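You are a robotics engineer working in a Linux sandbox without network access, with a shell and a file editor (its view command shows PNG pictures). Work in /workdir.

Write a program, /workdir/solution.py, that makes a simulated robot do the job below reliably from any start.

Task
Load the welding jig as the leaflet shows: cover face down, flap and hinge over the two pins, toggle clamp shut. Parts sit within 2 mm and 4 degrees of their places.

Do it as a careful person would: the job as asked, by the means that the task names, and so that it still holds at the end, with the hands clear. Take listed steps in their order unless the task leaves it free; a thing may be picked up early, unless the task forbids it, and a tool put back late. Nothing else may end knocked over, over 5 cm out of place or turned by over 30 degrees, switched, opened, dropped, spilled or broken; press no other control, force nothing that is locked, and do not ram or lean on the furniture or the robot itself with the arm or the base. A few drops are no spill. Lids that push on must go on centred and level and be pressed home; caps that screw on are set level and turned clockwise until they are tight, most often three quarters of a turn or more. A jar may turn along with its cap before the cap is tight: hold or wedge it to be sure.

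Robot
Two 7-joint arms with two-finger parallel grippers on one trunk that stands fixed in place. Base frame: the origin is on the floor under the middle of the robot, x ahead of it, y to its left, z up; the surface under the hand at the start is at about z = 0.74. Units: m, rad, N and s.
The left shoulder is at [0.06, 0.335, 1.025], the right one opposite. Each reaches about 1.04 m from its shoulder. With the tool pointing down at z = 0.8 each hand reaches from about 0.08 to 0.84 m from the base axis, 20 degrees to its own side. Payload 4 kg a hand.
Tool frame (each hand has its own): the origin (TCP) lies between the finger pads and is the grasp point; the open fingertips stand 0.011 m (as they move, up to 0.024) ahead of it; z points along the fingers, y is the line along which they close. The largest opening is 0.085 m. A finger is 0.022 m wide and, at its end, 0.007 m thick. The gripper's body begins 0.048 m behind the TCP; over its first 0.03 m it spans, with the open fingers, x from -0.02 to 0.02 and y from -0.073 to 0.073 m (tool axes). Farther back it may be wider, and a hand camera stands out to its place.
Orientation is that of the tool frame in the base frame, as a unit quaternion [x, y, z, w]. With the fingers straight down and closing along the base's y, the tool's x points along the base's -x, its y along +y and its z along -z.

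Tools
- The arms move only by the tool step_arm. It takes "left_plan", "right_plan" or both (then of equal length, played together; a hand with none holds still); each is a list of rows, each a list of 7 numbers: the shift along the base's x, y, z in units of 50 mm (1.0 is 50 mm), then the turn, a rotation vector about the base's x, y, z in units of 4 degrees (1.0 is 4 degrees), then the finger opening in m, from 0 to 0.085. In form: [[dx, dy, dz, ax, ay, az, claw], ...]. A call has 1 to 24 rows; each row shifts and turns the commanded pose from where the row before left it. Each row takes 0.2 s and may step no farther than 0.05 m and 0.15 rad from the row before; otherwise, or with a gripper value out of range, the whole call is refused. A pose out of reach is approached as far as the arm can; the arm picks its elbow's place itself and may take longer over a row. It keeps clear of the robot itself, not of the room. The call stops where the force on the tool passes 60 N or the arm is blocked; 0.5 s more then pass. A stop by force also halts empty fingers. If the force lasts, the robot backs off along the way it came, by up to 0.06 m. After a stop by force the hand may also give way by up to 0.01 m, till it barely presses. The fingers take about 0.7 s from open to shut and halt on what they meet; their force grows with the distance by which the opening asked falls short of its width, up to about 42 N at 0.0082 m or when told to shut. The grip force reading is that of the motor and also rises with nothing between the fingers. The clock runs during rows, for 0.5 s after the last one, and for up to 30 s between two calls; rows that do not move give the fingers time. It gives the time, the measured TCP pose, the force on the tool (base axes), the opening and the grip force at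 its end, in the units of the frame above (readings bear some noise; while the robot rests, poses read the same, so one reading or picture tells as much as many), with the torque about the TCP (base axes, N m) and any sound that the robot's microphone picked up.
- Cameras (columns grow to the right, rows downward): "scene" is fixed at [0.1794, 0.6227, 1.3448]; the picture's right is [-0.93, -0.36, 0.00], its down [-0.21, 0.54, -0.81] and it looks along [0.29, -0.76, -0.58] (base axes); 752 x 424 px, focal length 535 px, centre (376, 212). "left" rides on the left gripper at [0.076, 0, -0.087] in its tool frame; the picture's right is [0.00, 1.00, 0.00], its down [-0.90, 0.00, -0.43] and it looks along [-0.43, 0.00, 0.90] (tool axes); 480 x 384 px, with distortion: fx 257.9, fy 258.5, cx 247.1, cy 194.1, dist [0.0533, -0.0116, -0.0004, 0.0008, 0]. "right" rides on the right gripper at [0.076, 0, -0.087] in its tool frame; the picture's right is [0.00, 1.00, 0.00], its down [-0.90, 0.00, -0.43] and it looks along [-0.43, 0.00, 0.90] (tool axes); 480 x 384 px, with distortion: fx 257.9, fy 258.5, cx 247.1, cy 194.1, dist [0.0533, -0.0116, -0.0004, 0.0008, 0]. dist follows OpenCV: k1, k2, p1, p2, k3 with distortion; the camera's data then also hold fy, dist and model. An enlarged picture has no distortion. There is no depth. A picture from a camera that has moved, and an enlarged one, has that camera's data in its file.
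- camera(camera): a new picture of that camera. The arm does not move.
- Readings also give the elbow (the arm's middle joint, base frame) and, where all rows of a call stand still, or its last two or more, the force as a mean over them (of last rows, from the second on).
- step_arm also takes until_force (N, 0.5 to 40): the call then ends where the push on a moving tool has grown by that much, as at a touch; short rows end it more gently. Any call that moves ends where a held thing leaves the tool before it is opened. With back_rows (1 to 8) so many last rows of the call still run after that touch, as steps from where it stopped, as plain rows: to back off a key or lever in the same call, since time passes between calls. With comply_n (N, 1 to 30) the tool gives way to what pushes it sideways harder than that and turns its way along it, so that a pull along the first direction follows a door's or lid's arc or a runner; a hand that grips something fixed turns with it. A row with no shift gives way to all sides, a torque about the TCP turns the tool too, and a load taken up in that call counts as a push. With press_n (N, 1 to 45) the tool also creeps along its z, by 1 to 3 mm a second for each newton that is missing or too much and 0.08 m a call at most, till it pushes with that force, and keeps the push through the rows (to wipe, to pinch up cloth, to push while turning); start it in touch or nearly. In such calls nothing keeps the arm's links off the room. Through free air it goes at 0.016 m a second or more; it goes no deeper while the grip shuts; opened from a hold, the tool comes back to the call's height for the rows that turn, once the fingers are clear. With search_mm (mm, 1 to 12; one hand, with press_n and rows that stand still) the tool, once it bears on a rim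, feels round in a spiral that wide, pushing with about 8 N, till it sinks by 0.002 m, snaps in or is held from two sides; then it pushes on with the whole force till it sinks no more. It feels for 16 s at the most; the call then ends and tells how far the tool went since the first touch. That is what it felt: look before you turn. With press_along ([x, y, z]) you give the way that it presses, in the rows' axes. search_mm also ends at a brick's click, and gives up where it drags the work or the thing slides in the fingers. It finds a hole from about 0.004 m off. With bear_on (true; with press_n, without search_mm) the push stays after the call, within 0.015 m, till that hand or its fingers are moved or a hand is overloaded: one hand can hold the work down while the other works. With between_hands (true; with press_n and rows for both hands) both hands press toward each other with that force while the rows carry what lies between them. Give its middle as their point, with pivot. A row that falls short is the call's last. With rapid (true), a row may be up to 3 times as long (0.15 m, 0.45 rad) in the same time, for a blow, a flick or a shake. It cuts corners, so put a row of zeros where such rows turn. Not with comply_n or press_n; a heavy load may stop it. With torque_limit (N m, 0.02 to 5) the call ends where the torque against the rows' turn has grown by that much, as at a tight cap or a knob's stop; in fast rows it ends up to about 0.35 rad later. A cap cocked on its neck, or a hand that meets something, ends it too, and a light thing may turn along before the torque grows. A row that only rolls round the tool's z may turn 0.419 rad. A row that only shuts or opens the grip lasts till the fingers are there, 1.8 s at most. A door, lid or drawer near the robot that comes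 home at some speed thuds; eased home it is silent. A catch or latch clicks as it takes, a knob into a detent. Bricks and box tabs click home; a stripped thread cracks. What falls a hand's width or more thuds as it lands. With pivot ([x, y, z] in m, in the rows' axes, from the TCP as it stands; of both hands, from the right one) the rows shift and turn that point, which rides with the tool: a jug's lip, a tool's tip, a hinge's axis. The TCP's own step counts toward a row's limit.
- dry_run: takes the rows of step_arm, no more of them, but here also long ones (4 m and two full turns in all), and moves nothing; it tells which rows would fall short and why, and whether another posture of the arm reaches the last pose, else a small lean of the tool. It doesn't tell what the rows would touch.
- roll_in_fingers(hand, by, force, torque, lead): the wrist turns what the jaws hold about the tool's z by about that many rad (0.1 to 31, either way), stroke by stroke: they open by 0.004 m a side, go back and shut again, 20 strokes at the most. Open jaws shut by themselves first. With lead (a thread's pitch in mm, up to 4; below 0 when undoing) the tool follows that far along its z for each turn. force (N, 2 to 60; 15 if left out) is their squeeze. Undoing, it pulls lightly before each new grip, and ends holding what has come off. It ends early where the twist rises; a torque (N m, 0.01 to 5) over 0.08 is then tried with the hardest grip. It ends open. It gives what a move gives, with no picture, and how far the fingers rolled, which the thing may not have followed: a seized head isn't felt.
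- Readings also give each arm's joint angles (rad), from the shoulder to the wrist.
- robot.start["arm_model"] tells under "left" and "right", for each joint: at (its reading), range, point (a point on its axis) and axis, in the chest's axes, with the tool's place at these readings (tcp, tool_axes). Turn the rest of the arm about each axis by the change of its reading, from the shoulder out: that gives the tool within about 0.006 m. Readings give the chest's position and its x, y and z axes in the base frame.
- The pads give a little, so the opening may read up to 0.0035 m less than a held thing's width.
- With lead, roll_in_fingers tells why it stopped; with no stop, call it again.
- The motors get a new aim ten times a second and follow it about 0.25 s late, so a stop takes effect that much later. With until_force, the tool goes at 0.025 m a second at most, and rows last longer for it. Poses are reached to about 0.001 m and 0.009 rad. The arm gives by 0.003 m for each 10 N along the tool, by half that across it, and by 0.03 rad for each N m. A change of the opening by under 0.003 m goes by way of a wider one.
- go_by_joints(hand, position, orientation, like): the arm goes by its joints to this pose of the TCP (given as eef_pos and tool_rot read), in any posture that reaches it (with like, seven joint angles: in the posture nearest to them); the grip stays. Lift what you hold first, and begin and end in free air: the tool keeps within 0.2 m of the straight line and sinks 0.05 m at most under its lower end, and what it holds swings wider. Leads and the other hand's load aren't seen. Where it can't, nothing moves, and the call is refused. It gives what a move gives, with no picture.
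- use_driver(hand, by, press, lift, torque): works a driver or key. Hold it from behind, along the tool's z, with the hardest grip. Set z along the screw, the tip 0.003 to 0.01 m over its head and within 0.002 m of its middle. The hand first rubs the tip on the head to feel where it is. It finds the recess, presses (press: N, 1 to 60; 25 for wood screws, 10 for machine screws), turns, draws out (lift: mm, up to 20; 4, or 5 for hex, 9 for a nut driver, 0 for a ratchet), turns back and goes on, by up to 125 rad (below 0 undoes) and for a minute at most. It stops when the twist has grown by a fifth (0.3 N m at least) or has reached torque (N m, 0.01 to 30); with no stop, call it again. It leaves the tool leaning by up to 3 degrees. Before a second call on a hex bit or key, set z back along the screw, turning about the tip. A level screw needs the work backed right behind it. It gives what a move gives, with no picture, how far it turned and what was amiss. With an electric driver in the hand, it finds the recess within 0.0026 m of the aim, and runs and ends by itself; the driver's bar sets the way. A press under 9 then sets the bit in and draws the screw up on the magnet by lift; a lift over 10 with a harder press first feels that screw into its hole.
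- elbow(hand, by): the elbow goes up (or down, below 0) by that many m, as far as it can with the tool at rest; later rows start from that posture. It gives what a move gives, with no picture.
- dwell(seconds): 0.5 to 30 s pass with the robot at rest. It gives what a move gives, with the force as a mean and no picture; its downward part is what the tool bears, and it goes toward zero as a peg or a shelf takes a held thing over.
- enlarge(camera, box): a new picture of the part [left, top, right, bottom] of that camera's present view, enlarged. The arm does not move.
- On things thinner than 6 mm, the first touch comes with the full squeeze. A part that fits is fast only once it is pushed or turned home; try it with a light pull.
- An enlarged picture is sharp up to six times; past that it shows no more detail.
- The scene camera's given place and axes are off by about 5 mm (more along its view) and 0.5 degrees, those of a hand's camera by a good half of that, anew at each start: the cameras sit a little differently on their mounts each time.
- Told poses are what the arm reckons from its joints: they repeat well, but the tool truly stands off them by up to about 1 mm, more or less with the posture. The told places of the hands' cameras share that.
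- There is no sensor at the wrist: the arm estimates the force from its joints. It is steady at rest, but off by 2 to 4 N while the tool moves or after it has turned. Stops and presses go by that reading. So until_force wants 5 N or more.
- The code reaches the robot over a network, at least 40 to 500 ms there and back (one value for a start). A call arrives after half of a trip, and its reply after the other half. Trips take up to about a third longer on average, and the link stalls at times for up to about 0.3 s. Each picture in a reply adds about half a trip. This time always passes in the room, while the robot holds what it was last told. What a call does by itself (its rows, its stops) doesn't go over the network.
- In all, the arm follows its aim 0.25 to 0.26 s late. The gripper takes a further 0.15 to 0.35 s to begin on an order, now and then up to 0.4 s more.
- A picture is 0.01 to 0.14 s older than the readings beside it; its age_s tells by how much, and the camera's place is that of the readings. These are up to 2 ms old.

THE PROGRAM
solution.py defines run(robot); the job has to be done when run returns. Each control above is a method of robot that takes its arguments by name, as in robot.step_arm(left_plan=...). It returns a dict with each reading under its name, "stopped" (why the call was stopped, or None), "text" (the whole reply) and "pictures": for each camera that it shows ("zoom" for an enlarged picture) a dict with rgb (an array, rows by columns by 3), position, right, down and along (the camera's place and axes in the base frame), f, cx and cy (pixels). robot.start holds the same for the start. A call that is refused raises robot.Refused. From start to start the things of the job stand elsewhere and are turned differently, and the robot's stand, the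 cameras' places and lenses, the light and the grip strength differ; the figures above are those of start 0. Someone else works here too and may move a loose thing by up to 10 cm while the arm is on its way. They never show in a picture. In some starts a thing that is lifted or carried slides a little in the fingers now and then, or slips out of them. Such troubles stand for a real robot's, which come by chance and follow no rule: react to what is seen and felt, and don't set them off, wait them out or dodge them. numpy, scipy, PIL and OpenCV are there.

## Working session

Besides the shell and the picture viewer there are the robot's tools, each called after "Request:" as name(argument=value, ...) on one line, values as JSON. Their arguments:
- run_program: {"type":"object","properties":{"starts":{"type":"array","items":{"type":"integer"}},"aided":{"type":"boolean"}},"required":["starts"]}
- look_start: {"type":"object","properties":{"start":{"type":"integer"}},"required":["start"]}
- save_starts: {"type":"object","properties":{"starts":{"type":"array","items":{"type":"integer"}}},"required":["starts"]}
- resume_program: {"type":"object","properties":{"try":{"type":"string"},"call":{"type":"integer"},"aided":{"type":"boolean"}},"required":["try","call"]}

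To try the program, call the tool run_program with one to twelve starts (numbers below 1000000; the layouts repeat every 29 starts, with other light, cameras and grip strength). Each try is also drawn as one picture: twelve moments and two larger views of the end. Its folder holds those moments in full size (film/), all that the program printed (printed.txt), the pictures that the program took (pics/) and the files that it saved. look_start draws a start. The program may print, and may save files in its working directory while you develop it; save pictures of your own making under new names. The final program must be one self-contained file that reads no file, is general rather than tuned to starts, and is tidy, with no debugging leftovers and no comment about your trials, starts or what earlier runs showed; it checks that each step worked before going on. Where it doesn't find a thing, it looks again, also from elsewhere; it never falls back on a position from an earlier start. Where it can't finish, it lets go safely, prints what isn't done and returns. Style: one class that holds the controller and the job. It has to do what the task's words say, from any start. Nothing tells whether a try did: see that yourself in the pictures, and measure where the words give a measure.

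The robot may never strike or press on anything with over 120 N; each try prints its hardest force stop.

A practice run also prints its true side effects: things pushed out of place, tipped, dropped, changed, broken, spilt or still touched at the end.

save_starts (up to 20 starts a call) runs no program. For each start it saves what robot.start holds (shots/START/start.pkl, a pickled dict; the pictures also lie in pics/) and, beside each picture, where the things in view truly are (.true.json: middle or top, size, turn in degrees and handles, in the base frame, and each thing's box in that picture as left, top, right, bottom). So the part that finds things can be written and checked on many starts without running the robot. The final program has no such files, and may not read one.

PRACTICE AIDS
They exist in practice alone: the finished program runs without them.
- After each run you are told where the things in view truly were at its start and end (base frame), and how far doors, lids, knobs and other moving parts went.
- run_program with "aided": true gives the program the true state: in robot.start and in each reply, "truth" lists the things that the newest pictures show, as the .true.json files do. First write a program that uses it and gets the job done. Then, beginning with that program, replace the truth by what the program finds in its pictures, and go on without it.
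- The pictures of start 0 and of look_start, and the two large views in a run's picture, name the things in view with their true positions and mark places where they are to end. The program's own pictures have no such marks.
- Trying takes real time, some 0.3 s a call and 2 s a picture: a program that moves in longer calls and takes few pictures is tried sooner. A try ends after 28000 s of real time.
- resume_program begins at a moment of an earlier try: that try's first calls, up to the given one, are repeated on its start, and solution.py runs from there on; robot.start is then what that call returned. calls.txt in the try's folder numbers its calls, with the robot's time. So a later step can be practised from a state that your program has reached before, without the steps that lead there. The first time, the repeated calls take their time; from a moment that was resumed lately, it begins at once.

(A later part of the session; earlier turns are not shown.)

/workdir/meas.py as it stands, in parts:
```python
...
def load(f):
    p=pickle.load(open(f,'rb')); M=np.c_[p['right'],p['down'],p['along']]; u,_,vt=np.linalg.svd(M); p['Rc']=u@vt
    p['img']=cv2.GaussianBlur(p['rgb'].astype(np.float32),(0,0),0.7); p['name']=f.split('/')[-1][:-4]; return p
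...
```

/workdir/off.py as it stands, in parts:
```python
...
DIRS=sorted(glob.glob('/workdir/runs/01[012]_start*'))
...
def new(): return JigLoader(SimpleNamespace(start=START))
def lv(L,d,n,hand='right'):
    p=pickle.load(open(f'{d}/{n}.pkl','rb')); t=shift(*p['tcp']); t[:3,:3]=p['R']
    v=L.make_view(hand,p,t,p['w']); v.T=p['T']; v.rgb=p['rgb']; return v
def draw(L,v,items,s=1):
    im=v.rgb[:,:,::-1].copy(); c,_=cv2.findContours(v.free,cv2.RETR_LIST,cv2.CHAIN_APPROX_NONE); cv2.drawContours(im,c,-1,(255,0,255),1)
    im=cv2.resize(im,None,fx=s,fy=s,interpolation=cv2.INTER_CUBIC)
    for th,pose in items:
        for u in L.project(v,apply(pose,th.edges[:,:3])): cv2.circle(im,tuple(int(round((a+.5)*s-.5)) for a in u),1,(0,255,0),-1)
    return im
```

```bash
cd /workdir && ls && cat src/a_head.py
```

```text
collect.py
lib.py
m1.py
m2.py
m29.npy
meas.py
mont.py
off.py
pics
runs
shots
solution.py
src
start0
t1.py
v
"""Load the welding jig: cover face down, flap and hinge over the pins, toggle clamp shut.

Everything is found by fitting edge models to the hand cameras' pictures. Poses are 4 x 4
matrices in the base frame. The jig's frame lies in the middle of its copper bed, with x
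along the bed away from the pins and the clamp on the -y side. A part's frame lies in the
middle of its underside and has the jig's axes when the part is seated.
"""
from itertools import product
from types import SimpleNamespace

import cv2
import numpy as np
from scipy import fft
from scipy.spatial.transform import Rotation

MM = 0.001


def shift(x=0.0, y=0.0, z=0.0):
    pose = np.eye(4)
    pose[:3, 3] = x, y, z
    return pose


def turn(x=0.0, y=0.0, z=0.0):
    """The pose turned by this rotation vector, in degrees."""
    pose = np.eye(4)
    pose[:3, :3] = cv2.Rodrigues(np.radians([x, y, z]))[0]
    return pose


def inverse(pose):
    return np.linalg.inv(pose)


def apply(pose, points):
    return np.asarray(points) @ pose[:3, :3].T + pose[:3, 3]


def rotation(pose):
    """A pose's rotation vector, in degrees."""
    return Rotation.from_matrix(pose[:3, :3]).as_rotvec(degrees=True)


def heading(pose):
    """How far a pose's y axis is turned about the vertical, in degrees."""
    return np.degrees(np.arctan2(-pose[0, 1], pose[1, 1]))


def unit(vectors):
    return vectors / np.maximum(np.linalg.norm(vectors, axis=-1, keepdims=True), 1e-12)


# An edge model has a row for each sample: its point, its tangent and the height of the wall
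# under it. The material lies to the left of the tangent. Sizes are given in mm.

def line(start, end, count, wall=0.0):
    start, end = np.array(start, float), np.array(end, float)
    points = start + (np.arange(count)[:, None] + 0.5) / count * (end - start)
    return np.c_[points * MM, np.tile([*unit(end - start), wall * MM], (count, 1))]


def outline(x0, x1, y0, y1, z, spacing, wall=0.0, corner=2.0, opening=False):
    corners = np.array([(x0, y0, z), (x1, y0, z), (x1, y1, z), (x0, y1, z)], float)
    if opening:
        corners = corners[::-1]
    sides = []
    for start, end in zip(corners, np.roll(corners, -1, axis=0)):
        trim = corner * unit(end - start)
        count = round((np.linalg.norm(end - start) - 2 * corner) / spacing)
        sides.append(line(start + trim, end - trim, max(count, 1), wall))
    return np.vstack(sides)


def hole(x, y, z, diameter, count):
    angle = np.arange(count) * 2 * np.pi / count
    cos, sin, one = np.cos(angle), np.sin(angle), np.ones(count)
    points = np.c_[x + diameter / 2 * cos, y + diameter / 2 * sin, z * one]
    return np.c_[points * MM, sin, -cos, 0 * one, z * MM * one]


TABLE_Z = 0.74
BED_HEIGHT = 16 * MM
SHEET = 1.2
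PINS = np.array([(-66, -19.5, 0), (-14, -19.5, 0)]) * MM

JIG = SimpleNamespace(
    name="jig", radius=0.17, grid=2.5 * MM,
    edges=np.vstack([outline(-111, 111, -53, 53, 0, 5, wall=5),
                     outline(-128, 128, -124, 72, -5, 16, wall=11),
                     outline(60, 102, -122, -70, -5, 5)]))
COVER = SimpleNamespace(
    name="cover", radius=0.125, grid=1.5 * MM, lookalikes=(0, 180),
    edges=np.vstack([outline(-109.5, 109.5, -52, 52, 8, 12, wall=8, corner=12),
                     outline(-79, -1, -34, 34, SHEET, 4, wall=SHEET, opening=True),
                     hole(-94.5, -27, SHEET, 10, 12)]
                    + [outline(x - 10.3, x + 10.3, y - 1.5, y + 1.5, SHEET, 20, wall=SHEET,
                               corner=1.4, opening=True)
                       for x in (25.5, 53.5, 81.5) for y in np.linspace(-34.3, 34.3, 10)]))
FLAP = SimpleNamespace(
    name="flap", radius=0.05, grid=1.5 * MM, lookalikes=(0, 90, 180, 270),
    edges=np.vstack([outline(-37, 37, -33, 33, SHEET, 5, wall=SHEET),
                     hole(-26, -19.5, SHEET, 4.6, 12), hole(26, -19.5, SHEET, 4.6, 12),
                     hole(20, 12, SHEET, 3.5, 8),
                     line((-11, 26, 17), (11, 26, 17), 8)]))
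HINGE = SimpleNamespace(
    name="hinge", radius=0.043, grid=1.5 * MM, lookalikes=(0,),
    edges=np.vstack([outline(-37.5, 37.5, -19, 19, SHEET, 5, wall=SHEET)]
                    + [hole(x, y, SHEET, 4.6, 10) for x in (-26, 0, 26) for y in (-11.5, 11.5)]))


def fingertip(width):
    """How far the fingertips stand ahead of the TCP at this opening."""
    return np.sqrt(0.0575 ** 2 - (width / 2 - 0.0055) ** 2) - 0.033


class JigLoader:
    def __init__(self, robot):
        self.mount = {"left": np.eye(4), "right": np.eye(4)}
```

```bash
cd /workdir && cat src/c_vision.py && cat off.py && cat t1.py
```

```text
    # ---------------------------------------------------------------- pictures

    def make_view(self, hand, picture, tool, width):
        """Prepare an undistorted picture for fitting, with the fingers masked out."""
        camera = shift(*picture["position"])
        axes = np.c_[picture["right"], picture["down"], picture["along"]]
        camera[:3, :3] = Rotation.from_matrix(axes).as_matrix()
        image = cv2.GaussianBlur(picture["rgb"].astype(np.float32), (0, 0), 0.8)
        grain = np.percentile(np.linalg.norm(np.diff(image, axis=1), axis=2), 40)
        view = SimpleNamespace(
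            hand=hand, camera=camera, tool=tool, image=image, grain=max(grain, 0.4),
            f=picture["f"], centre=np.array([picture["cx"], picture["cy"]]) - 0.5,
            free=np.ones(image.shape[:2], np.uint8))
        tip, half = fingertip(width), width / 2
        sections = [(0.013, half - 0.002, half + 0.010, tip + 0.001),
                    (0.013, half - 0.002, half + 0.020, tip - 0.036),
                    (0.016, half - 0.004, half + 0.030, tip - 0.050),
                    (0.022, 0.0, 0.075, -0.060)]
        for side, (near, far) in product((-1, 1), zip(sections, sections[1:])):
            corners = [(sign * x, side * y, z) for x, *ys, z in (near, far)
                       for y in ys for sign in (-1, 1)]
            pixels = self.project(view, apply(tool, corners))
            cv2.fillConvexPoly(view.free, cv2.convexHull(pixels.astype(np.int32)), 0)
        cv2.rectangle(view.free, (0, 0), view.free.shape[::-1], 0, 6)
        return view

    def camera_pose(self, view):
        return view.camera @ self.mount[view.hand]

    def project(self, view, points):
        camera = self.camera_pose(view)
        local = (points - camera[:3, 3]) @ camera[:3, :3]
        return local[..., :2] / np.maximum(local[..., 2:], 0.005) * view.f + view.centre

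    @staticmethod
    def sample(image, pixels, interpolation=cv2.INTER_LINEAR):
        return cv2.remap(image, pixels.astype(np.float32), None, interpolation)

    # ---------------------------------------------------------------- edge fitting

    def match_edges(self, thing, pose, view, reach):
        """For each visible sample of the model, the best picture edge within reach of it."""
        camera = self.camera_pose(view)
        points = apply(pose, thing.edges[:, :3])
        tangents = thing.edges[:, 3:6] @ pose[:3, :3].T
        up = pose[:3, 2]
        # Where a wall shows, the edge seen may lie anywhere between its top and its foot.
        shows = np.sum(np.cross(tangents, up) * (camera[:3, 3] - points), axis=1) > 0
        half_wall = shows * thing.edges[:, 6] / 2
        points = points - half_wall[:, None] * up
        pixels = self.project(view, points)
        seen = self.sample(view.free, pixels[None], cv2.INTER_NEAREST)[0] > 0
        if not seen.any():
            return None
        points, tangents, pixels = points[seen], tangents[seen], pixels[seen]

        normals = unit(np.cross(tangents, points - camera[:3, 3]))
        along = unit(self.project(view, points + 1e-4 * tangents) - pixels)
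        across = np.c_[along[:, 1], -along[:, 0]]
        scale = np.sum((self.project(view, points + 1e-4 * normals) - pixels) * across, 1) / 1e-4
        pixel = 1 / np.abs(scale)
        span = np.maximum(reach / pixel, 2.0)
        steps = np.arange(-np.ceil(span.max()) - 2, np.ceil(span.max()) + 3)
        strip = pixels[:, None] + steps[:, None] * across[:, None]
        profile = sum(self.sample(view.image, strip + side * along[:, None])
                      for side in (-1.5, 0, 1.5)) / 3
        slope = np.linalg.norm(np.diff(profile, axis=1), axis=2) / view.grain
        before, here, after = slope[:, :-2], slope[:, 1:-1], slope[:, 2:]
        places = steps[1:-2] + 0.5 + 0.5 * (after - before) / np.maximum(
            2 * here - before - after, 1e-6)
        peaks = (here >= before) & (here > after) & (here > 1.5)
        peaks &= self.sample(view.free, strip[:, 1:-2], cv2.INTER_NEAREST) > 0
        merit = peaks * here / (here + 6) * np.maximum(1 - (places / span[:, None]) ** 2, 0)
        best = np.arange(len(points)), merit.argmax(axis=1)
        return SimpleNamespace(
            index=np.flatnonzero(seen), points=points, normals=normals, pixel=pixel,
            offset=places[best] / scale, slack=half_wall[seen] * np.abs(normals @ up),
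            strength=(merit[best] > 0) * np.clip(here[best] / 2 - 0.5, 0, 1))

    @staticmethod
    def edge_weights(match, offset, reach):
        variance = (0.3 * match.pixel) ** 2 + match.slack ** 2 + (reach / 8) ** 2
        return match.strength / variance / (1 + offset ** 2 / (6 * variance)) ** 2

    @staticmethod
    def jacobian(match, frame):
        """How the samples move along their normals as this frame shifts and turns."""
        normals = match.normals @ frame[:3, :3]
        return np.c_[normals, np.cross(apply(inverse(frame), match.points), normals)]

    @staticmethod
    def stepped(pose, step):
        return pose @ shift(*step[:3]) @ turn(*np.degrees(step[3:]))

    def fit(self, thing, pose, views, reaches=(6, 4, 2.5, 1.5, 1, 0.7)):
        """Refine a pose on the edges in these views, searching less far each round (mm)."""
        for reach in np.array(reaches) * MM:
            matches = [self.match_edges(thing, pose, view, reach) for view in views]
            pairs = [(match, self.jacobian(match, pose)) for match in matches if match]
            step = np.zeros(6)
            for _ in range(4):
                normal = np.diag([1, 1, 1] + [thing.radius ** 2] * 3) * 4 / reach ** 2
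                right = np.zeros(6)
                for match, rows in pairs:
                    weights = self.edge_weights(match, match.offset - rows @ step, reach)
                    normal += rows.T * weights @ rows
                    right += rows.T * weights @ match.offset
                step = np.linalg.solve(normal, right)
            pose = self.stepped(pose, step)
        return pose

    def support(self, thing, pose, views):
        """The share of the model's visible edges that the pictures bear out."""
        found = seen = 0
        for view in views:
            match = self.match_edges(thing, pose, view, 1.5 * MM)
            if match:
                error = np.maximum(np.abs(match.offset) - match.slack, 0)
                found += match.strength @ np.exp(-(error / (0.3 * MM + 0.5 * match.pixel)) ** 2)
                seen += len(error)
        return found / max(seen, 0.5 * len(thing.edges))

    def calibrate(self, hand, views, move_jig):
        """Fit how a camera sits on its hand (and where the jig stands) to views of the jig."""
        prior = np.diag(np.array([3 * MM] * 3 + [np.radians(0.3)] * 3) ** -2.0)
        for reach in np.array([8, 6, 4, 2.5, 1.5, 1, 1]) * MM:
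            mount = self.mount[hand]
            normal, right = np.zeros((9, 9)), np.zeros(9)
            normal[:6, :6] = prior
            normal[6:, 6:] = np.eye(3) * (1 if move_jig else 1e14)
            right[:6] = -prior @ np.r_[mount[:3, 3], np.radians(rotation(mount))]
            for view in views:
                match = self.match_edges(JIG, self.jig, view, reach)
                if not match:
                    continue
                rows = np.c_[-self.jacobian(match, self.camera_pose(view)),
                             self.jacobian(match, self.jig)[:, [0, 1, 5]]]
                # The samples of one view share the arm's error, so they count for fewer.
                weights = self.edge_weights(match, match.offset, reach) / 30
                normal += rows.T * weights @ rows
                right += rows.T * weights @ match.offset
            step = np.linalg.solve(normal, right)
            self.mount[hand] = self.stepped(mount, step[:6])
            self.jig = self.jig @ shift(*step[6:8]) @ turn(z=np.degrees(step[8]))

    # ---------------------------------------------------------------- searching

    def candidates(self, thing, view, centre, extent, count):
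        """Level poses within extent of centre where the view's edges resemble the model."""
        size = fft.next_fast_len(int(2 * (extent + thing.radius) / thing.grid))
        fine = ((np.arange(2 * size) - 0.5) / 2 - size // 2) * thing.grid
        plane = np.stack(np.broadcast_arrays(fine[None], fine[:, None], 0.0), axis=-1)
        pixels = self.project(view, plane + centre)
        image = cv2.GaussianBlur(self.sample(view.image, pixels), (0, 0), 1.0)
        free = cv2.erode(self.sample(view.free, pixels, cv2.INTER_NEAREST), np.ones((5, 5)))
        dx, dy = (cv2.Sobel(image, -1, *order) / 8 for order in ((1, 0), (0, 1)))
        # Edge directions are kept as doubled angles, so that clutter cancels out.
        field = np.sum((dx + 1j * dy) ** 2, axis=2)
        power = np.abs(field)
        field *= free / (cv2.dilate(power, np.ones((5, 5))) + (1.5 * view.grain) ** 2)
        spectrum = fft.fft2(field.reshape(size, 2, size, 2).mean(axis=(1, 3)).astype(np.complex64))
        wave = 2 * np.pi ** 2 * (fft.fftfreq(size)[None] ** 2 + fft.fftfreq(size)[:, None] ** 2)
        spectrum *= np.exp(-0.8 ** 2 * wave) - np.exp(-3.0 ** 2 * wave)

        best, best_yaw = np.full((size, size), -np.inf, np.float32), np.zeros((size, size))
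        for yaw in np.arange(0, 360, np.degrees(2.5 * thing.grid / thing.radius)):
            spin = np.exp(1j * np.radians(yaw))
            cells = (thing.edges[:, 0] + 1j * thing.edges[:, 1]) * spin / thing.grid
            template = np.zeros((size, size), np.complex64)
            np.add.at(template, (np.rint(cells.imag).astype(int), np.rint(cells.real).astype(int)),
                      -((thing.edges[:, 3] + 1j * thing.edges[:, 4]) * spin) ** 2)
            score = fft.ifft2(spectrum * fft.fft2(template).conj()).real
            best_yaw[score > best] = yaw
            best = np.maximum(best, score)
        poses = []
        for _ in range(count):
            row, column = np.unravel_index(best.argmax(), best.shape)
            place = centre + np.array([column - size // 2, row - size // 2, 0]) * thing.grid
            poses.append(shift(*place) @ turn(z=best_yaw[row, column]))
            cv2.circle(best, (int(column), int(row)), int(0.25 * thing.radius / thing.grid), -1e9, -1)
        return poses

    def best_fit(self, thing, guesses, views, keep=3):
        """Fit every guess roughly and the best few finely; gives (support, pose)."""
        def ranked(poses):
            return sorted(((self.support(thing, pose, views), pose) for pose in poses),
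                          key=lambda entry: -entry[0])
        rough = ranked(self.fit(thing, guess, views, (7, 4, 2)) for guess in guesses)
        return ranked(self.fit(thing, pose, views, (4, 2.5, 1.5, 1, 0.7)) for _, pose in rough[:keep])[0]

    def search(self, thing, views, centre, extent):
        """The best supported pose of a loose part near centre; gives (support, pose)."""
        guesses = [pose for view in views
                   for pose in self.candidates(thing, view, centre, extent, 3)]
        guesses = [pose @ turn(z=yaw) for pose in guesses for yaw in thing.lookalikes]
        _, pose = self.best_fit(thing, guesses, views)
        level = shift(*pose[:2, 3], centre[2]) @ turn(z=heading(pose))
        guesses = [pose] + [level @ turn(x, y) for x, y in product((-15, 0, 15), repeat=2)]
        guesses = [pose @ turn(z=yaw) for pose in guesses for yaw in thing.lookalikes]
        return self.best_fit(thing, guesses, views)

import os
os.environ['OMP_NUM_THREADS']=os.environ['OPENBLAS_NUM_THREADS']='1'
import glob,pickle,time,sys
exec(''.join(open(f).read() for f in sorted(glob.glob('/workdir/src/*.py'))))
cv2.setNumThreads(1)
np.set_printoptions(precision=2,suppress=True,linewidth=170)
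from multiprocessing import Pool
DIRS=sorted(glob.glob('/workdir/runs/01[012]_start*'))
START=pickle.load(open('/workdir/shots/0/start.pkl','rb'))
def new(): return JigLoader(SimpleNamespace(start=START))
def lv(L,d,n,hand='right'):
    p=pickle.load(open(f'{d}/{n}.pkl','rb')); t=shift(*p['tcp']); t[:3,:3]=p['R']
    v=L.make_view(hand,p,t,p['w']); v.T=p['T']; v.rgb=p['rgb']; return v
def draw(L,v,items,s=1):
    im=v.rgb[:,:,::-1].copy(); c,_=cv2.findContours(v.free,cv2.RETR_LIST,cv2.CHAIN_APPROX_NONE); cv2.drawContours(im,c,-1,(255,0,255),1)
    im=cv2.resize(im,None,fx=s,fy=s,interpolation=cv2.INTER_CUBIC)
    for th,pose in items:
        for u in L.project(v,apply(pose,th.edges[:,:3])): cv2.circle(im,tuple(int(round((a+.5)*s-.5)) for a in u),1,(0,255,0),-1)
    return im
from off import *
def one(d):
    L=new(); t0=time.time()
    V=[lv(L,d,'C%d'%i) for i in range(5)]
    piv=V[0].T['clamp']['pivot']; J=np.array([piv[0]+0.04,piv[1]+0.088,0.756])
    c=L.candidates(JIG,V[0],np.array([0.5,0,0.756]),0.3,3)
    sup=[L.best_fit(JIG,[g],V[:1])[0] for g in c]
    L.jig=c[0]; e0=(L.jig[:3,3]-J)*1000
    L.calibrate('right',V,True)
    s=L.support(JIG,L.jig,V)
    L.calibrate('left',[lv(L,d,'L%d'%i,'left') for i in range(2)],False)
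    pickle.dump((L.jig,L.mount),open(d+'/cal.pk','wb'))
    m=L.mount['right']; l=L.mount['left']
    return f"{d[-7:]} {np.array(sup)} {e0[:2]} -> {(L.jig[:2,3]-J[:2])*1000} {heading(L.jig):.2f} s{s:.2f} {m[:3,3]*1000} {rotation(m)} L {l[:3,3]*1000} {rotation(l)} g{V[0].grain:.1f} {time.time()-t0:.1f}s"
for r in Pool(2).imap(one,DIRS): print(r)
```

```bash
cd /workdir && cat lib.py && sed -n '/^def run/,$p' runs/006_start4/solution.py && sed -n '/^def run/,$p' runs/007_start4/solution.py && sed -n '/^def run/,$p' collect.py
```

```text
import numpy as np, cv2, pickle
from scipy.spatial.transform import Rotation as Rot
np.set_printoptions(precision=2,suppress=True,linewidth=150)
DOWN=np.array([[-1.,0,0],[0,1,0],[0,0,-1]])
def Rz(a): return Rot.from_rotvec([0,0,np.radians(a)]).as_matrix()
def Ry(a): return Rot.from_rotvec([0,np.radians(a),0]).as_matrix()
def Rx(a): return Rot.from_rotvec([np.radians(a),0,0]).as_matrix()
CAMP=np.array([0.076,0,-0.087]); CAMA=np.array([-0.43,0,0.903])
def tip(w): return 0.011+np.sqrt(0.0575**2-(w/2-0.0055)**2)-0.044
def zb(k,cx=247,cy=194): return [cx-240/k,cy-192/k,cx+240/k,cy+192/k]
class B:
    def __init__(s,robot):
        s.r=robot; s.last=robot.start; s.n=0; s.T={}
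        s.claw={h:min(0.085,s.last[h+'_width']) for h in('left','right')}
        s.cmd={h:s.pose(h) for h in('left','right')}; s.tr(robot.start)
    def tr(s,r):
        for t in r.get('truth',[]): s.T[t['name'].split()[-1]]=t
    def pose(s,h): return np.array(s.last[h+'_eef_pos']),Rot.from_quat(s.last[h+'_tool_rot']).as_matrix()
    def move(s,h,p=None,R=None,claw=None,step=0.04,still=2,**kw):
        p0,R0=s.cmd[h]
        p=p0 if p is None else np.array(p,float); R=s.cmd[h][1] if R is None else R
        s.cmd[h]=(p,R)
        if claw is not None: s.claw[h]=claw
        rv=Rot.from_matrix(R@R0.T).as_rotvec(); d=p-p0
        n=int(max(1,np.ceil(np.linalg.norm(d)/step),np.ceil(np.linalg.norm(rv)/0.14)))
        rows=[[*map(float,d/n/0.05),*map(float,np.degrees(rv)/n/4),s.claw[h]]]*n+[[0,0,0,0,0,0,s.claw[h]]]*still
        for i in range(0,len(rows),24):
            s.last=s.r.step_arm(**{h+'_plan':rows[i:i+24]},**kw); s.tr(s.last)
            if s.last['stopped']: print('stopped',s.last['stopped']); break
        q,Q=s.pose(h)
        print(h[0],'to',p*1000,'err',(q-p)*1000,np.degrees(Rot.from_matrix(Q@R.T).as_rotvec()),'F',s.last[h+'_wrist_force'],'w',s.last[h+'_width'],s.last[h+'_finger_force'],[(k,v) for k,v in s.last.items() if 'sound' in k or 'hear' in k])
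        return s.last
    def view(s,h,target,dist,R):
        return s.move(h,np.array(target)-R@(CAMP+CAMA*dist),R)
    def save(s,name,pic,h=None):
        pic=dict(pic)
        if h: pic['tcp'],pic['R']=s.pose(h); pic['w']=s.last[h+'_width']
        pic['T']=dict(s.T)
        pickle.dump(pic,open(name+'.pkl','wb')); cv2.imwrite(name+'.png',pic['rgb'][:,:,::-1])
    def zoom(s,h,box,name):
        r=s.r.enlarge(camera=h,box=box); s.tr(r); s.save(name,r['pictures']['zoom'],h if h!='scene' else None); return r
    def cam(s,h,name):
        r=s.r.camera(camera=h); s.tr(r); s.save(name,r['pictures'][h],h if h!='scene' else None); return r
    def szoom(s,P,k,name):
        p=s.r.start['pictures']['scene'] if 'scene' in s.r.start['pictures'] else s.r.camera(camera='scene')['pictures']['scene']
        d=np.array(P)-p['position']; u=p['cx']+p['f']*(d@p['right'])/(d@p['along']); v=p['cy']+p['f']*(d@p['down'])/(d@p['along'])
        u=np.clip(u,376/k,752-376/k); v=np.clip(v,212/k,424-212/k)
        s.zoom('scene',[float(x) for x in(u-376/k,v-212/k,u+376/k,v+212/k)],name)
    def show(s,n): print('   ',n,{k:v for k,v in s.T[n].items() if k in('centre','yaw','tilt','foot_top_z','now')})
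def run(robot):
    b=B(robot)
    c=np.array(b.T['cover']['centre']); piv=np.array(b.T['clamp']['pivot']); J=np.array([piv[0]+0.04,piv[1]+0.088,0.756])
    F=dict(b.T['flap']); H=np.array(b.T['hinge']['centre'])
    b.move('right',[0.42,-0.3,1.05])
    g=np.array([c[0],c[1]+0.052,0.7618+tip(0)])
    b.move('left',g+[0,0,0.08],DOWN,0.02)
    b.move('left',g+[0,0,0.01],step=0.02)
    b.move('left',g,step=0.005)
    b.move('left',g,claw=0,still=4)
    b.move('left',g+[0,0,0.03],step=0.01)
    p=np.array([J[0],J[1]+0.0515,g[2]-0.004])
    b.move('left',p+[0,0,0.03],Rx(-3)@DOWN,step=0.02)
    b.cam('left','a0'); b.show('cover')
    b.move('left',p,step=0.005,until_force=8)
    b.cam('left','a1'); b.show('cover')
    b.move('left',claw=0.012,still=3)
    b.move('left',p+[0,0,0.1],DOWN)
    b.zoom('left',zb(1.5),'a2'); b.show('cover')
    b.move('left',[0.42,0.35,1.0],Rz(-30)@DOWN)
    Rf=Rz(F['yaw']); g=np.array(F['centre'])+Rf@[-0.0265,0,0]; g[2]=F['foot_top_z'][0]+0.004+tip(0)
    yaw=(F['yaw']+90+270)%360-270
    flip=0
    if yaw>50 or yaw<-200: flip=-180; yaw=(yaw-180+270)%360-270
    b.move('right',g+[0,0,0.15],Rz(yaw/2)@DOWN,0.025)
    b.move('right',g+[0,0,0.05],Rz(yaw)@DOWN)
    b.cam('right','b0')
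    b.move('right',g,step=0.01)
    b.move('right',g,claw=0,still=4)
    b.cam('right','b1'); b.show('flap')
    b.move('right',g+[0,0,0.14])
    p=J+[-0.04,0.026,0.004+tip(0)]
    b.move('right',p+[0,0,0.13],Rz(flip)@DOWN)
    b.move('right',p+[0,0,0.015])
    b.zoom('right',zb(1.5),'b2'); b.show('flap')
    b.move('right',p,step=0.003,until_force=6)
    b.zoom('right',zb(1.5),'b3'); b.show('flap')
    b.move('right',claw=0.012,still=3)
    b.move('right',p+[0,0,0.15])
    b.zoom('right',zb(2),'b4'); b.show('flap')
    g=np.array([H[0],H[1],0.7555+tip(0.075)])
    b.move('right',g+[0,0,0.15],Rz(-90)@DOWN,0.085)
    b.move('right',g+[0,0,0.02])
    b.move('right',g,step=0.005)
    b.move('right',g,claw=0.06,still=4)
    b.cam('right','c0'); b.show('hinge')
    b.move('right',g+[0,0,0.14])
    p=np.array([J[0]-0.04,J[1]-0.0315,g[2]+0.002])
    b.move('right',p+[0,0,0.14])
    b.move('right',p+[0,0,0.013],step=0.02,until_force=15)
    b.zoom('right',zb(1.5),'c1'); b.show('hinge'); b.szoom(p+[0,0,0.04],4,'c2')
    b.move('right',p,step=0.003,until_force=6)
    b.zoom('right',zb(1.5),'c3'); b.show('hinge')
    b.move('right',claw=0.085,still=3)
    b.move('right',p+[0,0.02,0.12])
    b.zoom('right',zb(2),'c4'); b.show('hinge'); b.show('flap'); b.show('cover')
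def run(robot):
    b=B(robot)
    piv=np.array([0.441,-0.048,0.784])
    def tcp(a):
        t=np.radians(a+22.8); e=np.array([0,np.cos(t),np.sin(t)]); n=np.array([0,-np.sin(t),np.cos(t)])
        return piv+0.072*e+0.008*n+[0,-0.011,tip(0)]
    p=tcp(95)+[0,-0.015,0]
    b.move('right',[0.441,0.03,0.93],claw=0)
    b.move('right',[p[0],p[1],0.93])
    b.move('right',p,step=0.02)
    b.cam('right','a0'); b.show('clamp')
    for i,a in enumerate([95,85,75,65,55,45,35,25,20,15,10,7,4,2,0,-2,-4,-6,-8]):
        r=b.move('right',tcp(a),step=0.005)
        print([l for l in r['text'].split('\n') if not l.startswith(('left','right','chest','time'))])
        if a in(75,55,35,20,10,4,0,-4,-8): b.cam('right','b%02d'%i); b.show('clamp')
    b.move('right',tcp(0)+[0,0,0.03],step=0.01)
    b.move('right',tcp(0)+[0,0.02,0.09],claw=0.085)
    b.zoom('right',zb(2),'c0'); b.show('clamp'); b.show('hinge')
    b.view('right',piv+[0,0.04,0],0.25,Ry(-20)@DOWN)
    b.zoom('right',zb(2.5),'c1'); b.show('clamp'); b.show('hinge')
def run(robot):
    b=B(robot)
    import io,contextlib
    log=open('log.txt','w')
    def quiet(f,*a,**k):
        with contextlib.redirect_stdout(log): f(*a,**k); print(b.last[a[0]+'_joint angles'],b.last[a[0]+'_elbow'])
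        h=a[0]; e=np.linalg.norm(b.pose(h)[0]-b.cmd[h][0])
        if e>0.003 or b.last['stopped'] or 'out of reach' in b.last['text']: print('short',h,b.cmd[h][0],e,b.last['stopped']); b.cmd[h]=b.pose(h)
    def M(h,p,yaw,tilt=0): quiet(b.move,h,p,Rz(yaw)@Ry(tilt)@DOWN)
    def V(h,t,yaw,tilt,z):
        R=Rz(yaw)@Ry(tilt)@DOWN; a=R@CAMA; d=(t[2]-z-(R@CAMP)[2])/a[2]
        M(h,np.array(t)-R@(CAMP+CAMA*d),yaw,tilt); return d
    piv=np.array(b.T['clamp']['pivot']); J=np.array([piv[0]+0.04,piv[1]+0.088,0.756])
    print(b.last['left_joint angles'],b.last['right_joint angles'],file=log)
    for h,s in (('left',1),('right',-1)):
        p=np.array([0.38,J[1]+0.36*s,1.05]); R=Rz(90*s)@DOWN
        try: b.last=robot.go_by_joints(hand=h,position=list(map(float,p)),orientation=list(map(float,Rot.from_matrix(R).as_quat())),like=[-0.5,0.4,-0.7,1.6,0.3,1.3,1.4])
        except robot.Refused as e: print(e); return
        print(b.last['text'],file=log); b.cmd[h]=(p,R)
    for i,(z,yaw,k) in enumerate([(0.27,0,1),(0.27,-90,1),(0.27,-180,1),(0.15,-180,1),(0.15,-90,1)]):
        M('right',J+[-0.02,-0.03,z],yaw); b.zoom('right',[0,0,480,384],'C%d'%i)
    M('right',J+[-0.05,-0.26,0.25],-90,10); b.zoom('right',[40,0,440,320],'S0')
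    for n in ('flap','hinge'):
        t=np.array(b.T[n]['centre'])
        for i,(yaw,tilt) in enumerate([(-90,20),(-170,-5)][::1 if n=='flap' else -1]):
            d=V('right',t,yaw,tilt,0.91); b.zoom('right',zb(d*384/258/0.13),n+str(i))
    M('right',[0.40,J[1]-0.33,1.0],-90)
    t=np.array(b.T['cover']['centre'])
    for i,(yaw,tilt) in enumerate([(100,-5),(180,15)]):
        d=V('left',t,yaw,tilt,0.95); b.zoom('left',zb(d*384/258/0.29),'cover'+str(i))
    for i,z in enumerate([0.25,0.15]):
        M('left',J+[-0.02,0.02,z],180); b.zoom('left',[0,0,480,384],'L%d'%i)
    log.close()
```

```bash
cd /workdir && cat > t2.py <<'E'
from off import *
d=[x for x in DIRS if x.endswith('start'+sys.argv[1])][0]
L=new(); L.jig,L.mount=pickle.load(open(d+'/cal.pk','rb'))
ims=[draw(L,lv(L,d,'C%d'%i),[(JIG,L.jig)],1.5) for i in (0,2,3,4)]
cv2.imwrite('v/a.png',np.vstack([np.hstack(ims[:2]),np.hstack(ims[2:])]))
E
python t2.py 4
```

```text
(no output)
```

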